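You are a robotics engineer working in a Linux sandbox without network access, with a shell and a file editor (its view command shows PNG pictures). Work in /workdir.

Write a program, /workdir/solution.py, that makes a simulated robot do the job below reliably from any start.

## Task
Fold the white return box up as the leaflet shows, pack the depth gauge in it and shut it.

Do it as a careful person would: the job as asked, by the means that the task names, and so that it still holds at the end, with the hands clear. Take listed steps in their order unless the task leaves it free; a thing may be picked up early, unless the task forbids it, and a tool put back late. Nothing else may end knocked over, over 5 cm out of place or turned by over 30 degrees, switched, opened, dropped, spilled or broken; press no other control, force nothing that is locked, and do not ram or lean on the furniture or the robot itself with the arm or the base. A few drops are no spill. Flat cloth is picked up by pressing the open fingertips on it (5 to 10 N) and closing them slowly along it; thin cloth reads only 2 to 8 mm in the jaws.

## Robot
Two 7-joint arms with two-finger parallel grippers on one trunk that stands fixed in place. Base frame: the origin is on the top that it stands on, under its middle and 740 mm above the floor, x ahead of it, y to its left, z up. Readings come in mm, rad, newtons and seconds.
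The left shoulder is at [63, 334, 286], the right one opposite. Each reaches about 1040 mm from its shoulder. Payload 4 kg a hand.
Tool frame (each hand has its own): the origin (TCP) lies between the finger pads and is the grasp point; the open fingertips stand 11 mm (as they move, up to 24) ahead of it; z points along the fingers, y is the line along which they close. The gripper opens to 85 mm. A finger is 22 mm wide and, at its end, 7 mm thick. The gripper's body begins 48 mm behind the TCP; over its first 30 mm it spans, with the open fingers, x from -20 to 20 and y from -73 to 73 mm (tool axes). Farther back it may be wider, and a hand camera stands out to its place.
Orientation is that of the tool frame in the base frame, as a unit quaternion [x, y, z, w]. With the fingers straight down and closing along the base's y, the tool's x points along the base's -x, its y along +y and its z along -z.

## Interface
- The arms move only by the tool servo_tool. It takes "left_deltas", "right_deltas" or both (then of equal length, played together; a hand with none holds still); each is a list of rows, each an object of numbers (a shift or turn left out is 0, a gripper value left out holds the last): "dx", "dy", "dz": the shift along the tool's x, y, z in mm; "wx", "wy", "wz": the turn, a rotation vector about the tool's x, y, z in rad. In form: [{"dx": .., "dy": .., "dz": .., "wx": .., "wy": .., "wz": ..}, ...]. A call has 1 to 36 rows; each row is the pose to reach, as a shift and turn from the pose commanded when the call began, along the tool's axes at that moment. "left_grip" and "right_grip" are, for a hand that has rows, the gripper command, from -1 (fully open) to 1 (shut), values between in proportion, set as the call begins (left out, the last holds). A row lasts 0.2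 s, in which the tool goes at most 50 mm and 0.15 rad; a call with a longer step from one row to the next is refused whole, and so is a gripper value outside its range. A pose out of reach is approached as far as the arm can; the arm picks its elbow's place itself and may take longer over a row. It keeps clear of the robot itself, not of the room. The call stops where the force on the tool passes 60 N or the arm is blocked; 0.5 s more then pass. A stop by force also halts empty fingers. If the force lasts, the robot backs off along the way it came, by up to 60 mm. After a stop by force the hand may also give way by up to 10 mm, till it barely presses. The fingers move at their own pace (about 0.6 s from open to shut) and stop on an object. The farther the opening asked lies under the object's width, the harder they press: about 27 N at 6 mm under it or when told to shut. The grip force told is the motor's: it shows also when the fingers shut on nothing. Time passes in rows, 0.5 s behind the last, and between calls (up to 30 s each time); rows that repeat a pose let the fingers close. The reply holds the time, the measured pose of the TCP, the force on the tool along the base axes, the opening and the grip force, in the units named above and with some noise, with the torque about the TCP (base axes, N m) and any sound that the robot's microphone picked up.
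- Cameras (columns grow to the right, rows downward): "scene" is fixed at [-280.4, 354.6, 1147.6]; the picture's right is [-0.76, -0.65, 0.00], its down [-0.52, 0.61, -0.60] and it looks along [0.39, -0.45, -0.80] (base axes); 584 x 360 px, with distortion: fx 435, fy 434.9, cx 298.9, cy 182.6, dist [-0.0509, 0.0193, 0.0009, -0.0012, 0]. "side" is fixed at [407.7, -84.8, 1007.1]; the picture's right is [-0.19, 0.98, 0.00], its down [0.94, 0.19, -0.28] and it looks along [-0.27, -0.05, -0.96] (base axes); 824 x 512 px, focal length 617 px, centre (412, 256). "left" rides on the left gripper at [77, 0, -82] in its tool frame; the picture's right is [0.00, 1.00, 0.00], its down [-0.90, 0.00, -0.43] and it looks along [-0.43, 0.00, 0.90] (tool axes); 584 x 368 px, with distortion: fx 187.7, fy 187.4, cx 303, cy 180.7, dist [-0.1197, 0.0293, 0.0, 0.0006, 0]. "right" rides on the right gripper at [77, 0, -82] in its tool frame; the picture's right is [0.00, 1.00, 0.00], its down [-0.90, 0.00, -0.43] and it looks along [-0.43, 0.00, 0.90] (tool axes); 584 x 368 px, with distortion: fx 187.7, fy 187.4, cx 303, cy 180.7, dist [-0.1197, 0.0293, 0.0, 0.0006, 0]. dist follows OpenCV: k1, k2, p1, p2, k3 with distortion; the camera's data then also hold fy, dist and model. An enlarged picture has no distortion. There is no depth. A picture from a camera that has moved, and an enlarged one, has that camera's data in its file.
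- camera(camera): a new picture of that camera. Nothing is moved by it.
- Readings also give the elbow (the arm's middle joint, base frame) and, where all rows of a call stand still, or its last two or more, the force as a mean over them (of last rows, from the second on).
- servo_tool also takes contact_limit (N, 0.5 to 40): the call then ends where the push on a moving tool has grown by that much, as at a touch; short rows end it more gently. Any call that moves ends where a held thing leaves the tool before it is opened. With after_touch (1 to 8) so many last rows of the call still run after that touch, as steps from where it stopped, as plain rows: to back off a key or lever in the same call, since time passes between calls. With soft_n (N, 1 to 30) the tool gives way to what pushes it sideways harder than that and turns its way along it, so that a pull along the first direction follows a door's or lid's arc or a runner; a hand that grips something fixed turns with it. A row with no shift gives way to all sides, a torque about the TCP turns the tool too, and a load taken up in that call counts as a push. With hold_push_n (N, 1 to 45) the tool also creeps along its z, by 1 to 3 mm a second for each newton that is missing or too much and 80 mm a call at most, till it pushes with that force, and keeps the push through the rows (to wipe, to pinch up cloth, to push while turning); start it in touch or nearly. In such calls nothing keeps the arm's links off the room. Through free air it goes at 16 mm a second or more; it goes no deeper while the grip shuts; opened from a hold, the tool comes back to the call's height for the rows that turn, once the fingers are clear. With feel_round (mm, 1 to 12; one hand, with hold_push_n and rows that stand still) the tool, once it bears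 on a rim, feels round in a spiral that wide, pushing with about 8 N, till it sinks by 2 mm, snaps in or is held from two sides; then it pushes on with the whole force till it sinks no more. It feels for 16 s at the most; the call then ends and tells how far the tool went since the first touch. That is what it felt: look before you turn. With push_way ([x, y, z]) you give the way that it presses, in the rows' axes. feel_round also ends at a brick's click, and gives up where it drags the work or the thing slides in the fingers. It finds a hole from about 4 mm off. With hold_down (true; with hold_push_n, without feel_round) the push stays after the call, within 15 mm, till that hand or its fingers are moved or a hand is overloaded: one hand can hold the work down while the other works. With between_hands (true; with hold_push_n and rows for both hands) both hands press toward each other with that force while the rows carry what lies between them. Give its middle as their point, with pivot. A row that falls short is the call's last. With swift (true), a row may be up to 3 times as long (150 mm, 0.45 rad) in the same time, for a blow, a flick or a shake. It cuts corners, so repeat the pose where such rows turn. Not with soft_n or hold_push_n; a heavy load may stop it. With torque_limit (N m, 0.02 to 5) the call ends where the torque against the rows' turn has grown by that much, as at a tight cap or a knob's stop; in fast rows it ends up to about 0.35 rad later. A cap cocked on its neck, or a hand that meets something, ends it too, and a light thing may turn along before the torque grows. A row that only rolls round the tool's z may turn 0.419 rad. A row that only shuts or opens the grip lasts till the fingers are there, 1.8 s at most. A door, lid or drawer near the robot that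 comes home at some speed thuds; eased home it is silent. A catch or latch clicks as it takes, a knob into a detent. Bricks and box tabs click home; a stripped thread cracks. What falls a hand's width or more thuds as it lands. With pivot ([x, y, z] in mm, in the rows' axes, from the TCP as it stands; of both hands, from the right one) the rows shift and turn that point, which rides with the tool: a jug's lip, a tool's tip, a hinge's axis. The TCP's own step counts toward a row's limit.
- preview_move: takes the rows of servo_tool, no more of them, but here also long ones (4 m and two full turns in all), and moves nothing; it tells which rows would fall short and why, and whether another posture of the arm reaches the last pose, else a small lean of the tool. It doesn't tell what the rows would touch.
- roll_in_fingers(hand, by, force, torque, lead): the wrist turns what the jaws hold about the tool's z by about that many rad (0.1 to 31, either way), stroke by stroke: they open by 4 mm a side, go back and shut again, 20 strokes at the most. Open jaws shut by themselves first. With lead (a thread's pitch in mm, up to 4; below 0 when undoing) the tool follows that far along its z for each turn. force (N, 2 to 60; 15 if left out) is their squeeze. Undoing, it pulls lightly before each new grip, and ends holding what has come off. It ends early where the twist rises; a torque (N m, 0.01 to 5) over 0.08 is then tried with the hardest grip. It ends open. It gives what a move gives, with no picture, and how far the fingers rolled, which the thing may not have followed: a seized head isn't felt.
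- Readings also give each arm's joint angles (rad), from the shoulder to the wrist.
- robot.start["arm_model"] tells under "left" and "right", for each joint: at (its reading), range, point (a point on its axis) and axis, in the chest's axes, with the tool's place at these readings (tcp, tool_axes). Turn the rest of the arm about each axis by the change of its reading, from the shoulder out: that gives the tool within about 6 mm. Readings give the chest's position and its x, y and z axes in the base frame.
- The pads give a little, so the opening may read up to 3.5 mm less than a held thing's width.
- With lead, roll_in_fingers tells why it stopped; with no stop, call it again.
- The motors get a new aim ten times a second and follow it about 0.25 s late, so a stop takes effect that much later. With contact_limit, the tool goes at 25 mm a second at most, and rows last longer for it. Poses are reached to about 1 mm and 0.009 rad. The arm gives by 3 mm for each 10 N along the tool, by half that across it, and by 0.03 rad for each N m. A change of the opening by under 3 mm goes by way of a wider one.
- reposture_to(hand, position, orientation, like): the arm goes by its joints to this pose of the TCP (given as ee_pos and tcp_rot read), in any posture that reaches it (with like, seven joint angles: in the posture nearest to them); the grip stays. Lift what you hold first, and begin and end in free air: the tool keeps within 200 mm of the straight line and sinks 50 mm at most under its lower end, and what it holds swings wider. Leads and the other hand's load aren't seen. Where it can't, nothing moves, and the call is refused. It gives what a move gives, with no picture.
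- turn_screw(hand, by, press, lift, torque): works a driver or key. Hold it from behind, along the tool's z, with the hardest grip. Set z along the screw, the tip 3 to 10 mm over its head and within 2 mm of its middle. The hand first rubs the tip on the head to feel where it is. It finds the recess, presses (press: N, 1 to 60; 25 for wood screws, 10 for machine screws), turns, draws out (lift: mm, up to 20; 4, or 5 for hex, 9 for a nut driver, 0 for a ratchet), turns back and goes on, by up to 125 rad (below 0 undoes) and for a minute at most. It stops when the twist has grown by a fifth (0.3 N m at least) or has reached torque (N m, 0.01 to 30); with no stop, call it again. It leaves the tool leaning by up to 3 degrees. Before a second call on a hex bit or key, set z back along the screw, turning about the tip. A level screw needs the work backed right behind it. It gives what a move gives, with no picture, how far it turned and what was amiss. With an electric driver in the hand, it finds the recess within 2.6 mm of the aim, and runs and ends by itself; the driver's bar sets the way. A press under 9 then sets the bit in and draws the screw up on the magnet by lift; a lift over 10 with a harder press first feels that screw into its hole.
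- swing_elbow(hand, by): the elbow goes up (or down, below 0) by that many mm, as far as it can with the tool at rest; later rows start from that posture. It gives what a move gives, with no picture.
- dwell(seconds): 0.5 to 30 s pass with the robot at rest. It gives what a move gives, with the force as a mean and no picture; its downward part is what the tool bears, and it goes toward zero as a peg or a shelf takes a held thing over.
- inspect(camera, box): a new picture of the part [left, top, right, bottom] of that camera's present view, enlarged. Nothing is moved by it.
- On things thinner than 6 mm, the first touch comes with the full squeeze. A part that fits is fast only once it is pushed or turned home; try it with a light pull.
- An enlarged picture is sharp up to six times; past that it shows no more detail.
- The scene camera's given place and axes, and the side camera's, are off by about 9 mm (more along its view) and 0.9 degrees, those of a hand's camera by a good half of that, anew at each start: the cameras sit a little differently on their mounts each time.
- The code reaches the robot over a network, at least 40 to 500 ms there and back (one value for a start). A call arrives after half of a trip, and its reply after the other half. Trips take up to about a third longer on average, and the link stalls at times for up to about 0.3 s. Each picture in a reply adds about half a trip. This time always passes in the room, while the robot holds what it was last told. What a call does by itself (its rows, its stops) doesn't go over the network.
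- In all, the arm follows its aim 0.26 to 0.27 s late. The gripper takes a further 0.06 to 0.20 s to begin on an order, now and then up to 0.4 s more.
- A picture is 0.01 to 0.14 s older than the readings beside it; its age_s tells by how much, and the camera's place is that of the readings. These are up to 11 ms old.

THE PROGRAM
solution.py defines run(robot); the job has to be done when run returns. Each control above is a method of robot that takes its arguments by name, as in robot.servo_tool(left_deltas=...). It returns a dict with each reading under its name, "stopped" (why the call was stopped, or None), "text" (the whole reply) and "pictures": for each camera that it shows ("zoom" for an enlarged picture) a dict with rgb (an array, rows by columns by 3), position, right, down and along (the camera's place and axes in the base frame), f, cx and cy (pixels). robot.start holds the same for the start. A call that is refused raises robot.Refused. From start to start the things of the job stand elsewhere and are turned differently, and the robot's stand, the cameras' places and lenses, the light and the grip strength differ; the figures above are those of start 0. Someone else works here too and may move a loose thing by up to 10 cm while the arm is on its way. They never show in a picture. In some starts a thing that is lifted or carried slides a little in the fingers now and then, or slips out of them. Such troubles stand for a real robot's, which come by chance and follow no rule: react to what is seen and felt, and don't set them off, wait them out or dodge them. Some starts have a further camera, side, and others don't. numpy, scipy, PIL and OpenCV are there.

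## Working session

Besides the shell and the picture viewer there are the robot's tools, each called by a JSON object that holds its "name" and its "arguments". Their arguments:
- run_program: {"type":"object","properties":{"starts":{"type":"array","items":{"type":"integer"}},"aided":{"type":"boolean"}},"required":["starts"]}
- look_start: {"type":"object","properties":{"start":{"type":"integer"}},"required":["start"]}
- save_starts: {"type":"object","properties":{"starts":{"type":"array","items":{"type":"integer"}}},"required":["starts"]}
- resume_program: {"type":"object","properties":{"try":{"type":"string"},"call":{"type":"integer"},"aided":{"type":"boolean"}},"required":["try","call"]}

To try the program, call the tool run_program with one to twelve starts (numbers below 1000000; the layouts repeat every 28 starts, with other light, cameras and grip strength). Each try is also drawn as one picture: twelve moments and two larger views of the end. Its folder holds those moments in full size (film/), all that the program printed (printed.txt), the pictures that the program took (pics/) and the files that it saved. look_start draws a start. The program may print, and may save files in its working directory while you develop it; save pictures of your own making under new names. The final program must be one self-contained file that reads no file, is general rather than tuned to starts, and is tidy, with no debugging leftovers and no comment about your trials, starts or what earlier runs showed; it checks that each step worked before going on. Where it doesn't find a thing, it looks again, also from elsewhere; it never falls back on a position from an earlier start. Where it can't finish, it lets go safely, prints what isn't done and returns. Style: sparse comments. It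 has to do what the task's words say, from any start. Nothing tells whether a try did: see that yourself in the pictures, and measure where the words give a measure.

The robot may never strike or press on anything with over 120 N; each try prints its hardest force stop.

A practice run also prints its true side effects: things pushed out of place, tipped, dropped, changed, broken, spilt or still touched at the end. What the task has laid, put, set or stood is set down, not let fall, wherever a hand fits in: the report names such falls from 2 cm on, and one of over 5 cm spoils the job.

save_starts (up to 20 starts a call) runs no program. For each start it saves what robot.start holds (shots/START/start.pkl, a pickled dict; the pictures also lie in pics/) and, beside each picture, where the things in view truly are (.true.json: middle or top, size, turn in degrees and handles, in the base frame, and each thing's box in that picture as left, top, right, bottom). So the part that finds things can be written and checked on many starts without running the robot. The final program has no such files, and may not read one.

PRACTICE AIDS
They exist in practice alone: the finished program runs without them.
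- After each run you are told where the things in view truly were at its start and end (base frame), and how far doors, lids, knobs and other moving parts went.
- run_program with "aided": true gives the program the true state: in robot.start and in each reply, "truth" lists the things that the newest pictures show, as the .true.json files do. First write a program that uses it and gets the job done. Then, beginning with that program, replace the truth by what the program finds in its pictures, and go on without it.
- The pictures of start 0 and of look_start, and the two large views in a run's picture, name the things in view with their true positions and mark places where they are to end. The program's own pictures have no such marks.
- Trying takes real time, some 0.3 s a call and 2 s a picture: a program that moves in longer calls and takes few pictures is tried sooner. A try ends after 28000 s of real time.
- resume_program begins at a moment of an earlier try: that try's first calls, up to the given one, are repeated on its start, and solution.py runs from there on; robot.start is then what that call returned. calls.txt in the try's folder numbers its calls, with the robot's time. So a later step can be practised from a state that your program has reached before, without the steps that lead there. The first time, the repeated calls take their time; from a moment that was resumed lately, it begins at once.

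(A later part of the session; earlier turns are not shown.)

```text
truly, at the start (base frame, mm): white return box middle [170.0, -157.0, 2.0], turned 54.0 degrees; depth gauge middle [199.0, 141.0, 10.0], turned -130.0 degrees; white return box inside top [169.0, -156.0, 3.0], turned 54.0 degrees; white return box right front ear middle [296.0, -124.0, 2.0], turned to -0.0 degrees (shut 90.0, open 0.0); white return box inner wall middle [273.0, -231.0, 2.0], turned to 0.0 degrees (shut 90.0, open 0.0); white return box left front ear middle [178.0, -287.0, 2.0], turned to -0.0 degrees (shut 90.0, open 0.0); white return box wall top middle [254.0, -218.0, 2.0], turned to -0.0 degrees (shut 90.0, open 0.0); white return box right side middle [229.0, -75.0, 2.0], turned to 0.0 degrees (shut 90.0, open 0.0); white return box front wall middle [236.0, -205.0, 2.0], turned to -0.0 degrees (shut 90.0, open 0.0)
truly, at the end (base frame, mm): white return box middle [280.0, -21.0, 2.0], turned -169.0 degrees; depth gauge middle [520.0, -49.0, -714.0], turned 160.0 degrees; white return box inside top [280.0, -22.0, 3.0], turned -169.0 degrees; white return box lid flap middle [306.0, -158.0, 137.0], turned to 69.3 degrees (shut 90.0, open 0.0); white return box right front ear middle [212.0, 26.0, 22.0], turned to 89.5 degrees (shut 90.0, open 0.0); white return box right side middle [199.0, -36.0, 21.0], turned to 88.6 degrees (shut 90.0, open 0.0); white return box wall top middle [269.0, 37.0, 41.0], turned to 85.3 degrees (shut 90.0, open 0.0); white return box right lid wing middle [217.0, -145.0, 85.0], turned to 54.9 degrees (shut 90.0, open 0.0); white return box lid middle [302.0, -138.0, 77.0], turned to 13.6 degrees (shut 90.0, open 0.0); white return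 box left lid wing middle [383.0, -113.0, 86.0], turned to 58.6 degrees (shut 90.0, open 0.0); white return box inner wall middle [270.0, 33.0, 22.0], turned to 93.6 degrees (shut 90.0, open 0.0); white return box front wall middle [268.0, 40.0, 21.0], turned to 89.2 degrees (shut 90.0, open 0.0); white return box right back ear middle [232.0, -91.0, 21.0], turned to 84.5 degrees (shut 90.0, open 0.0); white return box left front ear middle [326.0, 47.0, 22.0], turned to 89.5 degrees (shut 90.0, open 0.0); white return box left side middle [360.0, -6.0, 21.0], turned to 88.6 degrees (shut 90.0, open 0.0); white return box left back ear middle [350.0, -69.0, 21.0], turned to 84.5 degrees (shut 90.0, open 0.0)
truly, parts that move: white return box right front ear turns from 90 (shut) to 0 (open) degrees: -0 at the start, -70.2 to 151.2 on the way, 89.5 at the end; white return box inner wall turns from 90 (shut) to 0 (open) degrees: 0 at the start, 0 to 109.1 on the way, 93.6 at the end; white return box left front ear turns from 90 (shut) to 0 (open) degrees: -0 at the start, -71.1 to 152.7 on the way, 89.5 at the end; white return box wall top turns from 90 (shut) to 0 (open) degrees: -0 at the start, -0 to 141.9 on the way, 85.3 at the end; white return box right side turns from 90 (shut) to 0 (open) degrees: 0 at the start, 0 to 158.3 on the way, 88.6 at the end; white return box front wall turns from 90 (shut) to 0 (open) degrees: -0 at the start, -0.1 to 90.7 on the way, 89.2 at the end; white return box left side turns from 90 (shut) to 0 (open) degrees: 0 at the start, -0.1 to 158.7 on the way, 88.6 at the end; white return box back wall turns from 90 (shut) to 0 (open) degrees: -0 at the start, -0.2 to 90.7 on the way, 44.8 at the end
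,-160 l2 r27
  L48   rw 53/55 
9 FLAP t1112 224,103,-160 r5 r28
  L51   fla 69/69 
  > 279,-21,-170 off 
10 LID OFF THE TABLE t1218 279,-21,-170 r5 r24
  L56   bac 23/23 
11 BACK WALL t1265 279,-20,-169 r5 r23
  L59   bac 45/46 lid 13/14 
12 DEPTH GAUGE t1316 279,-21,-169 r0 r25
   REACH ['right hand out of reach, approached as far as the arm can: row 4 (row 4: joint 1 at its end (1 is at the shoulder); short by 8.0 mm and 0.017 rad)']
   REACH ['right hand out of reach, approached as far as the arm can: row 1 (row 1: joint 1 at its end (1 is at the shoulder); short by 5.0 mm and 0.017 rad)']
   heard thud
   REACH ['right hand out of reach, approached as far as the arm can: row 4 (row 4: joint 1 at its end (1 is at the shoulder); short by 28.0 mm and 0.0 rad)']
   REACH ['right hand out of reach, approached as far as the arm can: row 2 (row 2: joint 1 at its end (1 is at the shoulder); short by 9.0 mm and 0.0 rad)']
   REACH ['right hand out of reach, approached as far as the arm can: row 1 (row 1: joint 1 at its end (1 is at the shoulder); short by 10.0 mm and 0.0 rad)']
depth gauge: a pose was out of reach
   REACH ['right hand out of reach, approached as far as the arm can: row 2 (row 2: joint 1 at its end (1 is at the shoulder); short by 27.0 mm and 0.0 rad)']
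   REACH ['right hand out of reach, approached as far as the arm can: row 11 (row 11: joint 1 at its end (1 is at the shoulder); short by 13.0 mm and 0.035 rad)']
   REACH ['right hand out of reach, approached as far as the arm can: row 1']
   elbow r 133 -> 133 1.2s
   REACH ['left hand out of reach, approached as far as the arm can: row 16 (row 16: the arm would meet the other arm; short by 11.0 mm and 0.105 rad)']
   REACH ['right hand out of reach, approached as far as the arm can: row 1']
   elbow r 133 -> 133 1.2s
   REACH ['right hand out of reach, approached as far as the arm can: row 2 (row 2: the arm would meet the other arm; short by 19.0 mm and 0.07 rad)']
   REACH ['right hand out of reach, approached as far as the arm can: row 1']
   elbow r 133 -> 133 1.2s
   REACH ['right hand out of reach, approached as far as the arm can: row 1 (row 1: the arm would meet the other arm; short by 33.0 mm and 0.0 rad)']
   REACH ['right hand out of reach, approached as far as the arm can: row 1 (row 1: the arm would meet the other arm; short by 44.0 mm and 0.0 rad)']
Stopped: the gauge was lost from sight. Not done: depth gauge, wings, flap and lid.
real 2497 cpu 256 elbows 19 [141.8  73.5   2. ]

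start 13: the program ran to its end; ended at 1674 s after 739 calls; force stops 1, the hardest at 60 N; side effects: none; picture: runs/074_start13/film.png
truly, at the start (base frame, mm): white return box middle [214.0, -122.0, 2.0], turned 78.0 degrees; depth gauge middle [177.0, 107.0, 10.0], turned 15.0 degrees; white return box inside top [212.0, -121.0, 3.0], turned 78.0 degrees; white return box right front ear middle [315.0, -40.0, 2.0], turned to -0.0 degrees (shut 90.0, open 0.0); white return box right side middle [235.0, -23.0, 2.0], turned to 0.0 degrees (shut 90.0, open 0.0); white return box inner wall middle [338.0, -148.0, 2.0], turned to -0.0 degrees (shut 90.0, open 0.0); white return box wall top middle [316.0, -143.0, 2.0], turned to -0.0 degrees (shut 90.0, open 0.0); white return box front wall middle [293.0, -139.0, 2.0], turned to -0.0 degrees (shut 90.0, open 0.0); white return box right back ear middle [156.0, -6.0, 2.0], turned to 0.0 degrees (shut 90.0, open 0.0); white return box left front ear middle [273.0, -237.0, 2.0], turned to -0.0 degrees (shut 90.0, open 0.0); white return box back wall middle [134.0, -105.0, 2.0], turned to -0.0 degrees (shut 90.0, open 0.0); white return box right lid wing middle [77.0, 1.0, 2.0], turned to 0.0 degrees (shut 90.0, open 0.0); white return box left side middle [193.0, -220.0, 2.0], turned to 0.0 degrees (shut 90.0, open 0.0); white return box lid middle [60.0, -89.0, 2.0], turned to -0.0 degrees (shut 90.0, open 0.0); white return box left back ear middle [114.0, -203.0, 2.0], turned to 0.0 degrees (shut 90.0, open 0.0)
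truly, at the end (base frame, mm): white return box middle [297.0, -23.0, 2.0], turned 90.0 degrees; depth gauge middle [290.0, -23.0, 13.0], turned 90.0 degrees; white return box inside top [295.0, -23.0, 3.0], turned 90.0 degrees; white return box lid middle [292.0, -23.0, 40.0], turned to 90.1 degrees (shut 90.0, open 0.0); white return box wall top middle [355.0, -24.0, 41.0], turned to 88.3 degrees (shut 90.0, open 0.0); white return box lid flap middle [348.0, -24.0, 24.0], turned to 90.2 degrees (shut 90.0, open 0.0); white return box back wall middle [235.0, -23.0, 21.0], turned to 90.6 degrees (shut 90.0, open 0.0); white return box inner wall middle [351.0, -24.0, 22.0], turned to 90.7 degrees (shut 90.0, open 0.0); white return box right lid wing middle [295.0, 55.0, 26.0], turned to 86.9 degrees (shut 90.0, open 0.0); white return box left lid wing middle [294.0, -101.0, 26.0], turned to 86.9 degrees (shut 90.0, open 0.0); white return box front wall middle [359.0, -24.0, 21.0], turned to 89.2 degrees (shut 90.0, open 0.0); white return box right back ear middle [239.0, 37.0, 21.0], turned to 90.0 degrees (shut 90.0, open 0.0); white return box left back ear middle [238.0, -82.0, 21.0], turned to 90.0 degrees (shut 90.0, open 0.0); white return box right side middle [297.0, 59.0, 21.0], turned to 88.9 degrees (shut 90.0, open 0.0); white return box left side middle [296.0, -105.0, 21.0], turned to 88.9 degrees (shut 90.0, open 0.0); white return box right front ear middle [356.0, 34.0, 21.0], turned to 89.5 degrees (shut 90.0, open 0.0)
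truly, parts that move: white return box right front ear turns from 90 (shut) to 0 (open) degrees: -0 at the start, -28.6 to 150.6 on the way, 89.5 at the end; white return box right side turns from 90 (shut) to 0 (open) degrees: 0 at the start, 0 to 147 on the way, 88.9 at the end; white return box inner wall turns from 90 (shut) to 0 (open) degrees: -0 at the start, -1.5 to 109 on the way, 90.7 at the end; white return box wall top turns from 90 (shut) to 0 (open) degrees: -0 at the start, -0 to 138.3 on the way, 88.3 at the end; white return box front wall turns from 90 (shut) to 0 (open) degrees: -0 at the start, -0.1 to 91.4 on the way, 89.2 at the end; white return box right back ear turns from 90 (shut) to 0 (open) degrees: 0 at the start, -28.5 to 151.3 on the way, 90 at the end; white return box left front ear turns from 90 (shut) to 0 (open) degrees: -0 at the start, -44.1 to 148.8 on the way, 89.5 at the end; white return box back wall turns from 90 (shut) to 0 (open) degrees: -0 at the start, -0.2 to 90.7 on the way, 90.6 at the end
f 
4 TOP t648 263,162,-0 r5 r26
  L32   top 8/10 
4 TOP t693 264,163,-0 r5 r25
  L35   top 74/74 
5 FRONT WALL t744 264,165,-0 r5 r25
  L37n FAILED  
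  L38   top 69/67 fro 41/42 
6 INNER WALL t789 263,165,-0 r8 r25
   stop row 3 (right hand): the force on the tool passed its limit at 60 N (the reading 0,1,5 -0,-1,6 do act
inner wall: stopped in row 3 (right hand): the force on the tool passed its limit at 60 N (the readings are from after the stop); the commanded pose is now the measured one
   stop row 3 (right hand): the held thing left the tool 0,1,1 0,2,4 let_go rise
  L41   inn 24/9 top 76/75 fro 52/52 
6 INNER WALL t845 264,166,-0 r8 r24
  L42   inn 24/9 
  L43n   inn 24/9 
   stop row 7 (right hand): the held thing left the tool 0,1,4 -1,0,-0 do act
   heard click, click
  L44  [ 5.6 -1.3  1.7] inn 96/99 top 82/80 fro 90/89 
   elbow r 228 -> 74 2.5s
  > 255,-57,-1 off 
7 LEFT WING t952 255,-57,-1 r3 r25
   REACH ['right hand out of reach, approached as far as the arm can: row 19 (row 19: joint 6, 7 at its end (1 is at the shoulder); short by 17.0 mm and 0.105 rad)']
   REACH ['right hand out of reach, approached as far as the arm can: row 1']
   elbow r 400 -> 400 0.9s
   REACH ['right hand out of reach, approached as far as the arm can: row 1 (row 1: joint 6, 7 at its end (1 is at the shoulder); short by 12.0 mm and 0.0 rad)']
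   REACH ['right hand out of reach, approached as far as the arm can: row 1 (row 1: joint 6, 7 at its end (1 is at the shoulder); short by 23.0 mm and 0.0 rad)']
  L49   lw 53/55 
8 RIGHT WING t1029 257,-58,-2 r4 r25
  L52   rw 56/58 
  > 261,-60,-10 off 
9 FLAP t1115 261,-60,-10 l0 r24
  L57  [-1.5 -0.9 -0. ] fla 70/68 
  > 262,162,-20 off 
  > 239,199,-41 off 
10 LID OFF THE TABLE t1226 239,199,-41 l3 r23
  L64   bac 25/25 
11 BACK WALL t1265 239,199,-41 l1 r23
  L66n  [-0.4 -2.5  1. ] 
  L67  [-0.3 -1.8 -0.1] bac 47/46 lid 12/15 
12 DEPTH GAUGE t1312 240,199,-41 r0 r23
  L68n  [-2.3 -1.1 -0.2] 
  gauge 203,-597,270 -> 234,196,319
  > 258,43,80 off 
  > 282,20,89 off 
13 WINGS t1425 282,20,89 l1 r22
  L76   bac 51/49 rw 85/58 lid 25/26 lw 57/55 
  L77   rw 85/58 
  L78   rw 85/58 
  > 282,-20,90 off 
13 WINGS t1539 282,-20,90 r2 r24
  L79  [-1.3 -1.6 -0. ] rw 85/58 
  L80n  [-0.4 -1.7  0.2] rw 85/58 
  L81   bac 87/86 rw 85/84 lid 56/54 lw 85/84 
14 FLAP AND LID t1600 293,-24,89 l0 r16
  L84  [ 0.6 -2.2 -0.6] bac 90/91 lid 91/90 fla 88/90 
The box is folded, packed and shut.
real 3027 cpu 371 elbows 15 [114.5  65.1   1.5]

start 20: the program ran to its end; ended at 1453 s after 625 calls; force stops 0; side effects: none; picture: runs/074_start20/film.png
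truly, at the start (base frame, mm): white return box middle [494.0, 324.0, 2.0], turned 138.0 degrees; depth gauge middle [735.0, 380.0, 10.0], turned 127.0 degrees; white return box inside top [492.0, 323.0, 3.0], turned 138.0 degrees; leaflet middle [299.0, 518.0, 133.0], turned 27.0 degrees; white return box right front ear middle [474.0, 453.0, 2.0], turned to -0.0 degrees (shut 90.0, open 0.0); white return box lid flap middle [340.0, 154.0, 2.0], turned to 0.0 degrees (shut 90.0, open 0.0); white return box left lid wing middle [455.0, 144.0, 2.0], turned to 0.0 degrees (shut 90.0, open 0.0); white return box right side middle [418.0, 392.0, 2.0], turned to 0.0 degrees (shut 90.0, open 0.0); white return box lid middle [388.0, 207.0, 2.0], turned to -0.0 degrees (shut 90.0, open 0.0); white return box wall top middle [563.0, 401.0, 2.0], turned to -0.0 degrees (shut 90.0, open 0.0); white return box right back ear middle [365.0, 332.0, 2.0], turned to 0.0 degrees (shut 90.0, open 0.0); white return box front wall middle [548.0, 384.0, 2.0], turned to -0.0 degrees (shut 90.0, open 0.0); white return box inner wall middle [578.0, 418.0, 2.0], turned to 0.0 degrees (shut 90.0, open 0.0); white return box left back ear middle [515.0, 197.0, 2.0], turned to 0.0 degrees (shut 90.0, open 0.0); white return box back wall middle [439.0, 264.0, 2.0], turned to -0.0 degrees (shut 90.0, open 0.0); white return box right lid wing middle [319.0, 266.0, 2.0], turned to 0.0 degrees (shut 90.0, open 0.0)
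truly, at the end (base frame, mm): white return box middle [293.0, -9.0, 2.0], turned -47.0 degrees; depth gauge middle [269.0, -24.0, 13.0], turned 133.0 degrees; white return box inside top [294.0, -8.0, 3.0], turned -47.0 degrees; white return box lid middle [296.0, -6.0, 47.0], turned to 83.2 degrees (shut 90.0, open 0.0); white return box wall top middle [250.0, -49.0, 41.0], turned to 88.2 degrees (shut 90.0, open 0.0); white return box lid flap middle [255.0, -45.0, 38.0], turned to 95.0 degrees (shut 90.0, open 0.0); white return box right lid wing middle [346.0, -66.0, 33.0], turned to 86.6 degrees (shut 90.0, open 0.0); white return box left lid wing middle [240.0, 48.0, 33.0], turned to 86.6 degrees (shut 90.0, open 0.0); white return box back wall middle [337.0, 32.0, 21.0], turned to 90.5 degrees (shut 90.0, open 0.0); white return box inner wall middle [252.0, -47.0, 22.0], turned to 90.8 degrees (shut 90.0, open 0.0); white return box front wall middle [247.0, -52.0, 21.0], turned to 89.2 degrees (shut 90.0, open 0.0); white return box right back ear middle [376.0, -13.0, 21.0], turned to 89.9 degrees (shut 90.0, open 0.0); white return box left back ear middle [294.0, 74.0, 21.0], turned to 89.9 degrees (shut 90.0, open 0.0); white return box right side middle [348.0, -69.0, 21.0], turned to 88.8 degrees (shut 90.0, open 0.0); white return box left side middle [237.0, 50.0, 21.0], turned to 88.7 degrees (shut 90.0, open 0.0); white return box right front ear middle [289.0, -92.0, 21.0], turned to 89.5 degrees (shut 90.0, open 0.0)
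truly, parts that move: white return box right front ear turns from 90 (shut) to 0 (open) degrees: -0 at the start, -42.6 to 151.3 on the way, 89.5 at the end; white return box lid flap turns from 90 (shut) to 0 (open) degrees: 0 at the start, 0 to 127.8 on the way, 95 at the end; white return box left lid wing turns from 90 (shut) to 0 (open) degrees: 0 at the start, 0 to 105.4 on the way, 86.6 at the end; white return box right side turns from 90 (shut) to 0 (open) degrees: 0 at the start, 0 to 150.6 on the way, 88.8 at the end; white return box lid turns from 90 (shut) to 0 (open) degrees: -0 at the start, -0.5 to 83.2 on the way, 83.2 at the end; white return box wall top turns from 90 (shut) to 0 (open) degrees: -0 at the start, -0 to 139.8 on the way, 88.2 at the end; white return box right back ear turns from 90 (shut) to 0 (open) degrees: 0 at the start, -42.5 to 147.6 on the way, 89.9 at the end; white return box front wall turns from 90 (shut) to 0 (open) degrees: -0 at the start, -0.1 to 90.8 on the way, 89.2 at the end
2 RIGHT EARS t274 439,141,72 l0 r30
  L12   rfe 81/83 rbe 81/81 
3 LEFT EARS t321 439,142,72 r3 r10
  L15   lbe 80/81 lfe 82/82 
4 TOP t369 439,142,72 l1 r8
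  L18   top 8/6 
  > 378,103,-50 off 
  > 360,82,-59 off 
4 TOP t514 360,82,-59 r3 r29
  L25   top 66/76 
5 FRONT WALL t566 361,82,-59 r3 r28
  L28   top 70/70 fro 42/41 
6 INNER WALL t620 364,84,-60 r6 r28
   elbow r 98 -> 49 2.0s
  L31   top 76/71 fro 54/52 inn 30/35 
6 INNER WALL t694 364,83,-60 r6 r28
   heard click, click
  L34   top 82/81 fro 89/89 inn 96/98 
7 LEFT WING t755 364,82,-60 l0 r30
  L37   lw 54/56 
8 RIGHT WING t817 369,77,-59 r3 r29
  L40   rw 73/63 
9 FLAP t863 368,77,-59 l2 r28
   elbow r 98 -> 50 1.7s
  L43   fla 69/69 
10 LID OFF THE TABLE t922 367,76,-58 l1 r30
   elbow r 52 -> 48 1.3s
  L46   bac 24/23 
11 BACK WALL t959 367,76,-58 l0 r30
  L49   lid 17/13 bac 44/46 
12 DEPTH GAUGE t1001 367,76,-58 l0 r30
  gauge 597,700,180 -> 364,74,122
13 WINGS t1062 367,77,-58 l0 r30
   REACH ['left hand out of reach, approached as far as the arm can: row 5 (row 5: joint 4 at its end (1 is at the shoulder); short by 4.0 mm and 0.0 rad)']
wings: a pose was out of reach
  L54   lw 58/56 lid 23/24 bac 50/49 rw 60/63 
   elbow l 364 -> 75 3.3s
  > 318,22,-50 off 
13 WINGS t1176 318,22,-50 l0 r29
   REACH ['left hand out of reach, approached as far as the arm can: row 3 (row 3: joint 4, 5 at its end (1 is at the shoulder); short by 4.0 mm and 0.0 rad)']
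wings: a pose was out of reach
  L59 FAILED [38.  37.9 -1.4] lw 61/71 lid 14/19 bac 46/37 rw 61/87 tilt 39
  L60 FAILED [38.  37.9 -1.4] lw 61/71 lid 14/19 bac 46/37 rw 61/88 tilt 39
   REACH ['left hand out of reach, approached as far as the arm can: row 28 (row 28: joint 6, 7 at its end (1 is at the shoulder); short by 7.0 mm and 0.157 rad)']
   REACH ['left hand out of reach, approached as far as the arm can: row 1']
   elbow l 413 -> 408 1.1s
   REACH ['left hand out of reach, approached as far as the arm can: row 1 (row 1: joint 6, 7 at its end (1 is at the shoulder); short by 6.0 mm and 0.0 rad)']
   REACH ['left hand out of reach, approached as far as the arm can: row 1 (row 1: joint 6, 7 at its end (1 is at the shoulder); short by 19.0 mm and 0.0 rad)']
  L61   lw 57/56 lid 10/22 bac 49/42 rw 62/63 
13 WINGS t1311 297,-6,-50 l0 r15
  L64   lw 85/86 lid 56/54 bac 89/90 rw 85/86 
14 FLAP AND LID t1386 291,-8,-47 l2 r3
  L67   fla 88/95 lid 91/83 bac 90/90 
The box is folded, packed and shut.
real 2540 cpu 247 elbows 17 [108.2  58.2   1.7]

start 25: the program ran to its end; ended at 1773 s after 704 calls; force stops 0; side effects: return box on the floor; picture: runs/074_start25/film.png
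truly, at the start (base frame, mm): white return box middle [182.0, -85.0, 2.0], turned 111.0 degrees; depth gauge middle [187.0, 115.0, 10.0], turned 28.0 degrees; white return box inside top [180.0, -86.0, 3.0], turned 111.0 degrees; white return box left front ear middle [295.0, -149.0, 2.0], turned to -0.0 degrees (shut 90.0, open 0.0); white return box inner wall middle [300.0, -39.0, 2.0], turned to -0.0 degrees (shut 90.0, open 0.0); white return box left side middle [219.0, -180.0, 2.0], turned to 0.0 degrees (shut 90.0, open 0.0); white return box wall top middle [279.0, -47.0, 2.0], turned to -0.0 degrees (shut 90.0, open 0.0)
truly, at the end (base frame, mm): white return box middle [465.0, -367.0, -738.0], turned 17.0 degrees; depth gauge middle [512.0, -360.0, -727.0], turned -72.0 degrees; white return box inside top [464.0, -366.0, -737.0], turned 17.0 degrees
truly, parts that move: white return box left front ear turns from 90 (shut) to 0 (open) degrees: -0 at the start, -69.6 to 149.1 on the way, 89.5 at the end; white return box inner wall turns from 90 (shut) to 0 (open) degrees: -0 at the start, -0 to 109.7 on the way, 91.6 at the end; white return box left side turns from 90 (shut) to 0 (open) degrees: 0 at the start, 0 to 158.2 on the way, 89.6 at the end; white return box wall top turns from 90 (shut) to 0 (open) degrees: -0 at the start, -0 to 137.6 on the way, 87.3 at the end; white return box front wall turns from 90 (shut) to 0 (open) degrees: -0 at the start, -0.1 to 90.8 on the way, 89.2 at the end; white return box left back ear turns from 90 (shut) to 0 (open) degrees: 0 at the start, -69.6 to 152 on the way, 84.5 at the end; white return box right front ear turns from 90 (shut) to 0 (open) degrees: -0 at the start, -69.8 to 150.3 on the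 way, 90 at the end; white return box back wall turns from 90 (shut) to 0 (open) degrees: -0 at the start, -0.3 to 90.7 on the way, 37.5 at the end
e tool -1,-0,4 1,0,-1 do act
   heard click, click
  L44  [-2.4  0.6  0.1] inn 96/97 top 95/82 fro 88/89 
  > 160,158,-119 off 
  > 121,161,-140 off 
7 LEFT WING t988 121,161,-140 l0 r24
  L51   lw 59/63 
8 RIGHT WING t1037 121,159,-141 l2 r8
  L54   rw 10/11 
8 RIGHT WING t1095 121,159,-140 l2 r9
  L57   rw 56/55 
   REACH ['left hand out of reach, approached as far as the arm can: row 11 (row 11: the arm would meet the other arm; short by 11.0 mm and 0.052 rad)']
   REACH ['left hand out of reach, approached as far as the arm can: row 2 (row 2: the arm would meet the other arm; short by 26.0 mm and 0.122 rad)']
   REACH ['right hand out of reach, approached as far as the arm can: row 1 (row 1: the arm would meet the other arm; short by 31.0 mm and 0.0 rad)']
   REACH ['left hand out of reach, approached as far as the arm can: row 1 (row 1: the arm would meet the other arm; short by 17.0 mm and 0.0 rad)', 'right hand out of reach, approached as far as the arm can: row 1 (row 1: the arm would meet the other arm; short by 36.0 mm and 0.0 rad)']
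   stop ght hand): the arm was blocked (forearm on the other arm) 5,-4,2 -3,2,-7 home straighten
  > 221,160,-180 off 
9 FLAP t1182 221,160,-180 r5 r21
  L62   fla 69/69 
  > 198,-59,-140 off 
10 LID OFF THE TABLE t1263 198,-59,-140 r7 r24
   REACH ['right hand out of reach, approached as far as the arm can: row 6 (row 6: joint 4 at its end (1 is at the shoulder); short by 5.0 mm and 0.052 rad)']
lid off the table: a pose was out of reach
  L67   bac 6/6 
10 LID OFF THE TABLE t1306 200,-61,-140 r7 r22
   elbow r 462 -> 85 4.1s
   elbow l 63 -> 63 1.0s
  L70   bac 27/26 
  > 181,-138,-80 off 
11 BACK WALL t1411 181,-138,-80 l2 r27
   elbow r 106 -> 51 1.9s
  L75   bac 48/46 lid 12/15 
  > 180,-60,-80 off 
12 DEPTH GAUGE t1499 180,-60,-80 r0 r30
  gauge 206,-544,270 -> 175,-59,460
  > 222,23,49 off 
  > 260,39,90 off 
13 WINGS t1623 260,39,90 l1 r9
  L85n FAILED  tilt 10
  L86  [-103.4   32.4   72.3] bac 85/38 lw 85/51 rw 85/55 lid 25/11 
  L87 FAILED [-103.4   32.4   72.3] bac 85/38 lw 85/51 rw 85/55 lid 25/11 
  L88 FAILED [-103.4   32.4   72.3] bac 85/38 lw 85/51 rw 85/55 lid 25/11 
  L89 FAILED [-103.4   32.4   72.3] bac 85/38 lw 85/51 rw 85/55 lid 25/11 
  L90 FAILED [-103.4   32.4   72.3] bac 85/38 lw 85/51 rw 85/55 lid 25/11 
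  L91 FAILED [-103.4   32.4   72.3] bac 85/38 lw 85/51 rw 85/55 lid 25/11 
Stopped: the box was lost from sight. Not done: wings, flap and lid.
real 2898 cpu 317 elbows 20 [85.9 42.2  1.6]

start 2: the program ran to its end; ended at 1292 s after 547 calls; force stops 0; side effects: none; picture: runs/074_start2/film.png
truly, at the start (base frame, mm): white return box middle [101.0, -92.0, 2.0], turned 57.0 degrees; depth gauge middle [252.0, 84.0, 10.0], turned -45.0 degrees; white return box inside top [100.0, -91.0, 3.0], turned 57.0 degrees; white return box right front ear middle [225.0, -53.0, 2.0], turned to -0.0 degrees (shut 90.0, open 0.0)
truly, at the end (base frame, mm): white return box middle [286.0, 25.0, 2.0], turned -50.0 degrees; depth gauge middle [288.0, 21.0, 13.0], turned -50.0 degrees; white return box inside top [288.0, 26.0, 3.0], turned -50.0 degrees; white return box lid middle [290.0, 28.0, 39.0], turned to 90.8 degrees (shut 90.0, open 0.0); white return box wall top middle [241.0, -12.0, 41.0], turned to 87.7 degrees (shut 90.0, open 0.0); white return box back wall middle [334.0, 64.0, 21.0], turned to 90.6 degrees (shut 90.0, open 0.0); white return box lid flap middle [247.0, -8.0, 22.0], turned to 89.5 degrees (shut 90.0, open 0.0); white return box inner wall middle [244.0, -10.0, 22.0], turned to 91.3 degrees (shut 90.0, open 0.0); white return box left lid wing middle [239.0, 87.0, 25.0], turned to 87.0 degrees (shut 90.0, open 0.0); white return box front wall middle [239.0, -14.0, 21.0], turned to 89.2 degrees (shut 90.0, open 0.0); white return box right lid wing middle [338.0, -33.0, 25.0], turned to 87.0 degrees (shut 90.0, open 0.0); white return box left back ear middle [294.0, 108.0, 21.0], turned to 90.0 degrees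 (shut 90.0, open 0.0); white return box left side middle [234.0, 88.0, 21.0], turned to 89.1 degrees (shut 90.0, open 0.0); white return box right side middle [339.0, -38.0, 21.0], turned to 89.0 degrees (shut 90.0, open 0.0); white return box left front ear middle [205.0, 32.0, 21.0], turned to 89.5 degrees (shut 90.0, open 0.0); white return box right front ear middle [278.0, -57.0, 21.0], turned to 89.5 degrees (shut 90.0, open 0.0)
truly, parts that move: white return box right front ear turns from 90 (shut) to 0 (open) degrees: -0 at the start, -44.5 to 150.3 on the way, 89.5 at the end; white return box inner wall turns from 90 (shut) to 0 (open) degrees: 0 at the start, -1.5 to 109.3 on the way, 91.3 at the end; white return box wall top turns from 90 (shut) to 0 (open) degrees: -0 at the start, -0 to 137.6 on the way, 87.7 at the end; white return box front wall turns from 90 (shut) to 0 (open) degrees: -0 at the start, -0.1 to 90.9 on the way, 89.2 at the end; white return box left front ear turns from 90 (shut) to 0 (open) degrees: -0 at the start, -71.1 to 150.7 on the way, 89.5 at the end; white return box right side turns from 90 (shut) to 0 (open) degrees: 0 at the start, -0.1 to 151.3 on the way, 89 at the end; white return box right back ear turns from 90 (shut) to 0 (open) degrees: 0 at the start, -44.4 to 149.6 on the way, 89.7 at the end; white return box right lid wing turns from 90 (shut) to 0 (open) degrees: 0 at the start, 0 to 111.4 on the way, 87 at the end
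squeeze False
  gauge 256,80,312 -> 350,500,360
  > 252,-11,10 off -48,-31,30
   stop row 3 (left hand): the held thing left the tool 0,-0,0 -0,0,0 slide rise
  > 358,110,-44 off -42,-10,26
   stop row 3 (left hand): the held thing left the tool 1,-0,4 -1,-0,0 slide rise
  > 398,103,-57 off -2,-17,13
   elbow l 86 -> 57 1.6s
0 LEFT SIDE t231 398,104,-57 l0 r29
  L10   ls 85/83 
1 RIGHT SIDE t289 400,101,-56 r5 r28
  L13   rs 81/82 
2 RIGHT EARS t340 399,102,-56 r5 r28
  L16   rfe 79/82 rbe 81/82 
3 LEFT EARS t388 398,103,-56 l0 r5
  L19   lfe 81/82 lbe 83/83 
4 TOP t434 399,105,-56 r3 r20
  L22   top 12/13 
4 TOP t494 401,106,-56 r3 r20
  L25   top 74/74 
5 FRONT WALL t553 403,108,-57 r3 r20
  L27n FAILED  
  L28  [-1.6  0.8  0.1] top 67/69 fro 44/42 
6 INNER WALL t604 403,109,-57 r6 r28
   elbow r 86 -> 46 1.8s
   stop row 8 (right hand): the held thing left the tool 0,0,2 -1,-1,2 do act
   heard click, click
  L31   inn 96/96 top 82/82 fro 89/89 
7 LEFT WING t682 404,107,-56 l2 r29
  L34   lw 5/7 
7 LEFT WING t744 408,103,-55 l2 r29
  L37   lw 73/58 
  L38   lw 73/58 
  L39   lw 73/58 
  > 359,80,-60 off 
8 RIGHT WING t832 359,80,-60 r3 r29
  L40   lw 73/58 
  L41n   lw 73/58 
  L42   rw 57/59 lw 73/58 
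9 FLAP t880 359,81,-60 l2 r29
   elbow r 61 -> 48 1.5s
  L43   lw 73/58 
  L44n   lw 73/58 
  L45   fla 74/70 lw 73/58 
10 LID OFF THE TABLE t941 357,80,-60 l1 r30
  L46   lw 73/58 
  L47n   lw 73/58 
  L48   bac 24/24 lw 73/58 
11 BACK WALL t985 358,80,-59 l0 r30
  L49   lw 73/58 
  L50n   lw 73/58 
  L51  [ 1.8 -0.6 -0.3] bac 49/46 lid 11/14 lw 73/58 
12 DEPTH GAUGE t1033 359,80,-59 l0 r30
  L52n  [ 2.2  0.7 -0. ] lw 73/58 
  gauge 350,497,0 -> 355,79,-59
  L53  [ 1.7  0.4 -0.1] lw 73/58 
13 WINGS t1091 359,81,-59 l0 r30
  L54   lw 73/58 
  L55n   lw 73/58 
  L56   rw 40/63 bac 50/49 lid 20/21 lw 58/58 
13 WINGS t1152 295,31,-51 l0 r11
  L57   rw 40/63 
  L58n   rw 40/63 
  L59   rw 85/86 bac 91/90 lid 54/55 lw 85/86 
14 FLAP AND LID t1226 287,27,-50 l2 r6
  L62  [ 1.6 -1.9 -0.3] bac 90/91 lid 91/91 fla 88/90 
The box is folded, packed and shut.
real 2327 cpu 206 elbows 13 [92.3 33.7  2. ]

start 5: the program ran to its end; ended at 1154 s after 510 calls; force stops 0; side effects: none; picture: runs/074_start5/film.png
truly, at the start (base frame, mm): white return box middle [144.0, -106.0, 2.0], turned 93.0 degrees; depth gauge middle [183.0, 172.0, 10.0], turned 33.0 degrees; white return box inside top [142.0, -106.0, 3.0], turned 93.0 degrees; white return box inner wall middle [270.0, -99.0, 2.0], turned to 0.0 degrees (shut 90.0, open 0.0); white return box left front ear middle [232.0, -202.0, 2.0], turned to -0.0 degrees (shut 90.0, open 0.0); white return box right front ear middle [221.0, 0.0, 2.0], turned to -0.0 degrees (shut 90.0, open 0.0); white return box wall top middle [248.0, -100.0, 2.0], turned to -0.0 degrees (shut 90.0, open 0.0)
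truly, at the end (base frame, mm): white return box middle [309.0, 170.0, 2.0], turned -158.0 degrees; depth gauge middle [306.0, 168.0, 13.0], turned 22.0 degrees; white return box inside top [309.0, 168.0, 3.0], turned -158.0 degrees; white return box lid middle [311.0, 165.0, 40.0], turned to 89.9 degrees (shut 90.0, open 0.0); white return box wall top middle [286.0, 224.0, 41.0], turned to 84.4 degrees (shut 90.0, open 0.0); white return box lid flap middle [289.0, 217.0, 24.0], turned to 90.4 degrees (shut 90.0, open 0.0); white return box back wall middle [332.0, 113.0, 21.0], turned to 90.6 degrees (shut 90.0, open 0.0); white return box inner wall middle [288.0, 220.0, 22.0], turned to 94.5 degrees (shut 90.0, open 0.0); white return box right lid wing middle [238.0, 138.0, 26.0], turned to 86.9 degrees (shut 90.0, open 0.0); white return box left lid wing middle [382.0, 197.0, 26.0], turned to 86.9 degrees (shut 90.0, open 0.0); white return box front wall middle [285.0, 227.0, 21.0], turned to 89.2 degrees (shut 90.0, open 0.0); white return box left back ear middle [386.0, 138.0, 21.0], turned to 90.0 degrees (shut 90.0, open 0.0); white return box right side middle [233.0, 138.0, 21.0], turned to 88.9 degrees (shut 90.0, open 0.0); white return box left side middle [385.0, 201.0, 21.0], turned to 88.9 degrees (shut 90.0, open 0.0); white return box right front ear middle [233.0, 202.0, 21.0], turned to 89.5 degrees (shut 90.0, open 0.0); white return box left front ear middle [340.0, 246.0, 21.0], turned to 89.5 degrees (shut 90.0, open 0.0)
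truly, parts that move: white return box inner wall turns from 90 (shut) to 0 (open) degrees: 0 at the start, -0.9 to 110.1 on the way, 94.5 at the end; white return box left front ear turns from 90 (shut) to 0 (open) degrees: -0 at the start, -63.3 to 150.8 on the way, 89.5 at the end; white return box right front ear turns from 90 (shut) to 0 (open) degrees: -0 at the start, -66.4 to 152.8 on the way, 89.5 at the end; white return box wall top turns from 90 (shut) to 0 (open) degrees: -0 at the start, -0 to 140.7 on the way, 84.4 at the end; white return box front wall turns from 90 (shut) to 0 (open) degrees: -0 at the start, -0.1 to 90.7 on the way, 89.2 at the end; white return box left side turns from 90 (shut) to 0 (open) degrees: 0 at the start, 0 to 156.5 on the way, 88.9 at the end; white return box left back ear turns from 90 (shut) to 0 (open) degrees: 0 at the start, -63.3 to 149.9 on the way, 90 at the end; white return box right side turns from 90 (shut) to 0 (open) degrees: 0 at the start, 0 to 157.4 on the way, 88.9 at the end
squeeze False
  gauge 184,168,36 -> 300,450,90
   stop row 3 (left hand): the held thing left the tool -0,0,0 -1,-1,0 slide rise
  > 291,-48,100 off -49,-28,-10
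0 LEFT SIDE t170 291,-48,100 r3 r22
  L6   ls 79/82 
1 RIGHT SIDE t220 291,-47,99 l0 r22
  L9   rs 84/82 
2 RIGHT EARS t266 289,-49,100 l0 r5
  L12   rfe 83/83 rbe 81/83 
  > 344,98,170 off 
3 LEFT EARS t359 344,98,170 l1 r30
   elbow l 65 -> 65 0.9s
  L17   lfe 84/82 lbe 80/82 
4 TOP t404 341,97,170 l0 r30
   elbow l 65 -> 59 1.2s
  L20   top 13/14 
4 TOP t462 340,96,170 l0 r30
   elbow l 52 -> 52 0.0s
  L23   top 77/76 
5 FRONT WALL t513 340,94,170 l0 r30
  L26   top 70/67 fro 43/44 
6 INNER WALL t565 339,93,170 l3 r29
   stop row 5 (left hand): the held thing left the tool -0,0,-1 0,-1,2 do act
   heard click, click
  L29   inn 96/97 top 82/82 fro 87/89 
7 LEFT WING t630 342,94,170 l0 r27
  L32   lw 57/60 
8 RIGHT WING t696 340,94,170 l0 r28
  L35   rw 73/59 
9 FLAP t755 342,93,170 r3 r29
  L36   rw 73/59 
  L37n   rw 73/59 
  L38   rw 73/59 fla 66/67 
10 LID OFF THE TABLE t810 344,95,169 r5 r28
   elbow r 53 -> 46 1.2s
  L39   rw 73/59 
  L40n   rw 73/59 
  L41   rw 73/59 bac 24/24 
11 BACK WALL t851 343,95,169 r3 r24
  L42   rw 73/59 
  L43n   rw 73/59 
  L44   rw 73/59 bac 48/46 lid 11/14 
12 DEPTH GAUGE t898 343,94,169 l0 r30
  L45n   rw 73/59 
  gauge 300,447,90 -> 344,100,-11
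  L46   rw 73/59 
  L47   rw 73/59 
  L48   rw 73/59 
  > 339,97,200 off 
13 WINGS t982 339,97,200 r3 r28
  L49   rw 73/59 
  L50n   rw 73/59 
  L51   rw 59/59 bac 49/49 lid 23/23 lw 59/58 
13 WINGS t1046 314,161,-158 r3 r19
  L54   rw 85/85 bac 90/90 lid 54/52 lw 85/85 
14 FLAP AND LID t1107 308,168,-158 r5 r13
  L57  [-1.6 -0.9  0.4] bac 89/91 lid 91/90 fla 88/90 
The box is folded, packed and shut.
real 2103 cpu 202 elbows 14 [71.7 36.   1.6]

start 11: the program ran to its end; ended at 1449 s after 668 calls; force stops 0; side effects: none; picture: runs/074_start11/film.png
truly, at the start (base frame, mm): white return box middle [240.0, -339.0, 2.0], turned -57.0 degrees; depth gauge middle [477.0, -412.0, 10.0], turned 79.0 degrees; white return box inside top [242.0, -338.0, 3.0], turned -57.0 degrees; leaflet middle [531.0, -110.0, 133.0], turned -44.0 degrees; white return box lid flap middle [431.0, -212.0, 2.0], turned to 0.0 degrees (shut 90.0, open 0.0); white return box left lid wing middle [323.0, -174.0, 2.0], turned to 0.0 degrees (shut 90.0, open 0.0); white return box lid middle [371.0, -252.0, 2.0], turned to -0.0 degrees (shut 90.0, open 0.0); white return box left back ear middle [252.0, -210.0, 2.0], turned to 0.0 degrees (shut 90.0, open 0.0); white return box right lid wing middle [424.0, -327.0, 2.0], turned to 0.0 degrees (shut 90.0, open 0.0); white return box back wall middle [308.0, -294.0, 2.0], turned to -0.0 degrees (shut 90.0, open 0.0); white return box right back ear middle [363.0, -378.0, 2.0], turned to 0.0 degrees (shut 90.0, open 0.0); white return box right side middle [296.0, -423.0, 2.0], turned to 0.0 degrees (shut 90.0, open 0.0); white return box left side middle [184.0, -254.0, 2.0], turned to 0.0 degrees (shut 90.0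, open 0.0); white return box right front ear middle [227.0, -468.0, 2.0], turned to -0.0 degrees (shut 90.0, open 0.0)
truly, at the end (base frame, mm): white return box middle [351.0, -405.0, 2.0], turned -121.0 degrees; depth gauge middle [342.0, -372.0, 13.0], turned -122.0 degrees; white return box inside top [353.0, -405.0, 3.0], turned -121.0 degrees; white return box lid flap middle [426.0, -450.0, 151.0], turned to 65.5 degrees (shut 90.0, open 0.0); white return box right lid wing middle [378.0, -518.0, 92.0], turned to 63.4 degrees (shut 90.0, open 0.0); white return box lid middle [432.0, -453.0, 88.0], turned to 33.2 degrees (shut 90.0, open 0.0); white return box left lid wing middle [463.0, -376.0, 92.0], turned to 69.1 degrees (shut 90.0, open 0.0); white return box left side middle [394.0, -335.0, 21.0], turned to 89.5 degrees (shut 90.0, open 0.0); white return box wall top middle [301.0, -374.0, 41.0], turned to 85.3 degrees (shut 90.0, open 0.0); white return box right back ear middle [372.0, -487.0, 21.0], turned to 85.1 degrees (shut 90.0, open 0.0); white return box right side middle [309.0, -475.0, 21.0], turned to 88.6 degrees (shut 90.0, open 0.0); white return box left front ear middle [331.0, -325.0, 21.0], turned to 89.5 degrees (shut 90.0, open 0.0); white return box back wall middle [415.0, -443.0, 17.0], turned to 49.7 degrees (shut 90.0, open 0.0); white return box left back ear middle [433.0, -385.0, 21.0], turned to 85.9 degrees (shut 90.0, open 0.0); white return box inner wall middle [304.0, -376.0, 22.0], turned to 93.7 degrees (shut 90.0, open 0.0); white return box front wall middle [298.0, -373.0, 21.0], turned to 89.2 degrees (shut 90.0, open 0.0)
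truly, parts that move: white return box lid flap turns from 90 (shut) to 0 (open) degrees: 0 at the start, 0 to 122.9 on the way, 65.5 at the end; white return box left lid wing turns from 90 (shut) to 0 (open) degrees: 0 at the start, 0 to 119.8 on the way, 69.1 at the end; white return box lid turns from 90 (shut) to 0 (open) degrees: -0 at the start, -0.4 to 62.8 on the way, 33.2 at the end; white return box left back ear turns from 90 (shut) to 0 (open) degrees: 0 at the start, -41.5 to 149.8 on the way, 85.9 at the end; white return box right lid wing turns from 90 (shut) to 0 (open) degrees: 0 at the start, -0.1 to 105.5 on the way, 63.4 at the end; white return box back wall turns from 90 (shut) to 0 (open) degrees: -0 at the start, -0.2 to 90.7 on the way, 49.7 at the end; white return box right back ear turns from 90 (shut) to 0 (open) degrees: 0 at the start, -45.2 to 145.8 on the way, 85.1 at the end; white return box right side turns from 90 (shut) to 0 (open) degrees: 0 at the start, 0 to 151.4 on the way, 88.6 at the end
squeeze False
  gauge 484,-408,84 -> 600,-600,90
  L1  [2.3 0.2 0.7] 
  > 200,-380,-113 off -80,-40,67
  > 197,-438,-131 off -63,-18,39
  > 229,-458,-144 off -11,2,6
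  L7  [ 2.3 -0.8  0.9] 
  > 295,-363,163 off -25,-23,23
  > 316,-341,146 off -4,-1,6
0 LEFT SIDE t218 315,-341,146 r5 r28
  L14   ls 80/80 
1 RIGHT SIDE t267 315,-341,146 l2 r11
  L17  [1.6 0.5 0. ] rs 81/80 
2 LEFT EARS t310 316,-344,147 r5 r28
  L20  [1.9 0.3 0.1] lbe 80/81 lfe 81/81 
  gauge 606,-600,90 -> 200,0,270
  > 405,-417,261 off 
3 RIGHT EARS t444 405,-417,261 r4 r29
  L26  [ 1.9 -0.7  0.2] rbe 79/79 rfe 82/82 
  > 361,-463,300 off 
   elbow r 81 -> 58 1.2s
  > 324,-423,-20 off 
4 TOP t541 324,-423,-20 r4 r25
  L33  [1.4 1.6 0.4] top 76/75 
5 FRONT WALL t586 325,-421,-20 r4 r25
  L36  [ 1.6 -0.   0.4] fro 44/44 top 68/66 
6 INNER WALL t632 329,-423,-20 r7 r24
  L38n  [2.8 0.1 0.9] 
   stop row 9 (right hand): the held thing left the tool -0,0,2 0,1,1 do act
   heard click, click
  L39  [1.9 0.2 0.4] fro 89/89 top 82/82 inn 96/97 
7 RIGHT WING t690 330,-424,-20 r5 r20
  L40  [ 2.2 -0.5  0.5] 
  L41n  [ 2.6 -0.3  0.7] 
  L42   rw 51/56 
8 LEFT WING t755 329,-424,-19 l2 r9
  L45  [ 2.3 -0.4  0.6] lw 51/55 
  > 302,-403,-60 off 
  > 279,-362,-80 off 
  > 282,-278,-120 off 
9 FLAP t879 282,-278,-120 r5 r28
   elbow l 53 -> 53 1.0s
  L54   fla 75/66 
10 LID OFF THE TABLE t922 282,-278,-119 r5 r17
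  L57   bac 22/22 
11 BACK WALL t958 282,-278,-118 r5 r25
  L60  [-1.6  1.3 -0.4] lid 13/14 bac 45/45 
12 DEPTH GAUGE t996 280,-277,-118 l0 r25
  gauge 203,0,270 -> 277,-274,241
  L62  [ 2.8  0.3 -0.5] 
  L64  [ 2.7 -1.6  0.4] 
  > 360,-399,-120 off 
13 WINGS t1086 360,-399,-120 r3 r26
  L67   lw 61/61 lid 22/22 rw 55/56 bac 49/49 
  L68  [-8.5  8.   0.2] 
  L69  [-9.1  6.   0.3] 
  > 351,-391,-120 off -9,9,0
13 WINGS t1195 351,-391,-120 r3 r21
wings: a wing stands on the wall
  L72 FAILED [ 10.  -13.6   7.8] lw 61/103 lid 14/18 rw 61/65 bac 46/39 tilt 51
  L73 FAILED [ 11.  -13.6   7.8] lw 61/103 lid 14/18 rw 61/65 bac 46/39 tilt 51
  L74  [2.1 0.2 0.2] lw 69/69 lid 13/17 rw 61/65 bac 33/31 
  > 365,-401,-119 off 
13 WINGS t1339 365,-401,-119 r3 r21
  L79  [ 1.6 -0.7 -0. ] lw 69/69 lid 30/30 rw 64/63 bac 50/50 
13 WINGS t1392 358,-403,-120 r3 r23
  L82   lw 79/69 lid 34/33 rw 65/63 bac 49/50 
Stopped: dev abort. Not done: wings, flap and lid.
real 2678 cpu 331 elbows 12 [80.  36.2  1.6]

start 16: the program ran to its end; ended at 1635 s after 648 calls; force stops 0; side effects: none; picture: runs/074_start16/film.png
truly, at the start (base frame, mm): white return box middle [368.0, 405.0, 2.0], turned -56.0 degrees; depth gauge middle [50.0, 154.0, 10.0], turned 60.0 degrees; white return box inside top [369.0, 406.0, 3.0], turned -56.0 degrees; leaflet middle [518.0, 186.0, 133.0], turned -132.0 degrees; white return box left lid wing middle [450.0, 570.0, 2.0], turned to 0.0 degrees (shut 90.0, open 0.0); white return box left back ear middle [379.0, 534.0, 2.0], turned to 0.0 degrees (shut 90.0, open 0.0); white return box lid middle [499.0, 492.0, 2.0], turned to -0.0 degrees (shut 90.0, open 0.0); white return box back wall middle [436.0, 450.0, 2.0],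 turned to -0.0 degrees (shut 90.0, open 0.0); white return box left side middle [312.0, 490.0, 2.0], turned to 0.0 degrees (shut 90.0, open 0.0); white return box lid flap middle [559.0, 532.0, 2.0], turned to 0.0 degrees (shut 90.0, open 0.0); white return box right lid wing middle [552.0, 418.0, 2.0], turned to 0.0 degrees (shut 90.0, open 0.0); white return box right front ear middle [355.0, 276.0, 2.0], turned to -0.0 degrees (shut 90.0, open 0.0); white return box right back ear middle [491.0, 366.0, 2.0], turned to 0.0 degrees (shut 90.0, open 0.0); white return box left front ear middle [243.0, 444.0, 2.0], turned to -0.0 degrees (shut 90.0, open 0.0); white return box front wall middle [300.0, 360.0, 2.0], turned to -0.0 degrees (shut 90.0, open 0.0); white return box right side middle [424.0, 321.0, 2.0], turned to 0.0 degrees (shut 90.0, open 0.0)
truly, at the end (base frame, mm): white return box middle [332.0, 324.0, 2.0], turned 123.0 degrees; depth gauge middle [331.0, 320.0, 13.0], turned -57.0 degrees; white return box inside top [331.0, 323.0, 3.0], turned 123.0 degrees; white return box lid middle [328.0, 321.0, 40.0], turned to 89.5 degrees (shut 90.0, open 0.0); white return box wall top middle [381.0, 356.0, 41.0], turned to 86.0 degrees (shut 90.0, open 0.0); white return box lid flap middle [375.0, 352.0, 25.0], turned to 90.7 degrees (shut 90.0, open 0.0); white return box back wall middle [281.0, 290.0, 21.0], turned to 90.5 degrees (shut 90.0, open 0.0); white return box inner wall middle [378.0, 354.0, 22.0], turned to 92.9 degrees (shut 90.0, open 0.0); white return box right lid wing middle [288.0, 388.0, 26.0], turned to 86.9 degrees (shut 90.0, open 0.0); white return box left lid wing middle [373.0, 257.0, 26.0], turned to 86.8 degrees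 (shut 90.0, open 0.0); white return box front wall middle [384.0, 357.0, 21.0], turned to 89.2 degrees (shut 90.0, open 0.0); white return box right back ear middle [251.0, 342.0, 21.0], turned to 89.9 degrees (shut 90.0, open 0.0); white return box left back ear middle [316.0, 242.0, 21.0], turned to 89.9 degrees (shut 90.0, open 0.0); white return box right side middle [288.0, 392.0, 21.0], turned to 89.1 degrees (shut 90.0, open 0.0); white return box left side middle [377.0, 255.0, 21.0], turned to 88.8 degrees (shut 90.0, open 0.0); white return box right front ear middle [350.0, 404.0, 21.0], turned to 89.5 degrees (shut 90.0, open 0.0)
truly, parts that move: white return box left lid wing turns from 90 (shut) to 0 (open) degrees: 0 at the start, 0 to 105.7 on the way, 86.8 at the end; white return box left back ear turns from 90 (shut) to 0 (open) degrees: 0 at the start, -54 to 148.2 on the way, 89.9 at the end; white return box lid turns from 90 (shut) to 0 (open) degrees: -0 at the start, -0.3 to 89.5 on the way, 89.5 at the end; white return box back wall turns from 90 (shut) to 0 (open) degrees: -0 at the start, -0.2 to 90.7 on the way, 90.5 at the end; white return box left side turns from 90 (shut) to 0 (open) degrees: 0 at the start, 0 to 153.9 on the way, 88.8 at the end; white return box lid flap turns from 90 (shut) to 0 (open) degrees: 0 at the start, 0 to 126.7 on the way, 90.7 at the end; white return box right lid wing turns from 90 (shut) to 0 (open) degrees: 0 at the start, -0.1 to 111.6 on the way, 86.9 at the end; white return box right front ear turns from 90 (shut) to 0 (open) degrees: -0 at the start, -42.3 to 147.1 on the way, 89.5 at the end
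squeeze False
  > 349,433,-61 off 9,-7,9
   elbow l 47 -> 47 0.0s
0 LEFT SIDE t95 349,433,-61 l2 r23
  L5   ls 82/82 
  > 379,458,51 off 
1 RIGHT SIDE t196 379,458,51 l1 r15
  L10   rs 82/81 
2 RIGHT EARS t251 378,458,50 l1 r17
  L13   rbe 82/82 rfe 79/80 
  > 361,458,-70 off 
  > 341,481,-79 off 
3 LEFT EARS t376 341,481,-79 l2 r23
  L20   lbe 79/81 lfe 90/82 
  > 302,501,-130 off 
   elbow l 64 -> 58 1.4s
  > 303,478,-170 off 
4 TOP t498 303,478,-170 l2 r25
  L27   top 10/11 
4 TOP t550 304,478,-170 l2 r25
  L30   top 74/76 
5 FRONT WALL t609 306,479,-170 l2 r24
  L33   fro 42/42 top 71/70 
6 INNER WALL t663 307,480,-170 l5 r25
   stop row 5 (left hand): the held thing left the tool 0,-1,-0 -1,-1,2 do act
   heard click, click
  L36  [ 2.   0.4 -0.4] fro 90/89 top 94/80 inn 94/99 
7 LEFT WING t739 309,481,-170 l1 r11
  L39   lw 9/12 
7 LEFT WING t807 308,479,-172 l1 r11
  L42   lw 52/56 
  > 223,442,-140 off 
8 RIGHT WING t903 223,442,-140 r4 r29
  L47   rw 52/57 
  > 298,423,-70 off 
   elbow r 50 -> 50 0.0s
  > 283,280,0 off 
9 FLAP t1015 283,280,0 l1 r23
  L54   fla 66/68 
10 LID OFF THE TABLE t1068 282,280,-0 l3 r24
  L57   bac 24/24 
11 BACK WALL t1107 284,280,-0 l2 r23
  L60   lid 4/14 bac 54/46 
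  L61  [ 0.2  3.3 -0.4] 
  L62  [-0.3  4.1  0.1] 
  > 341,343,10 off 
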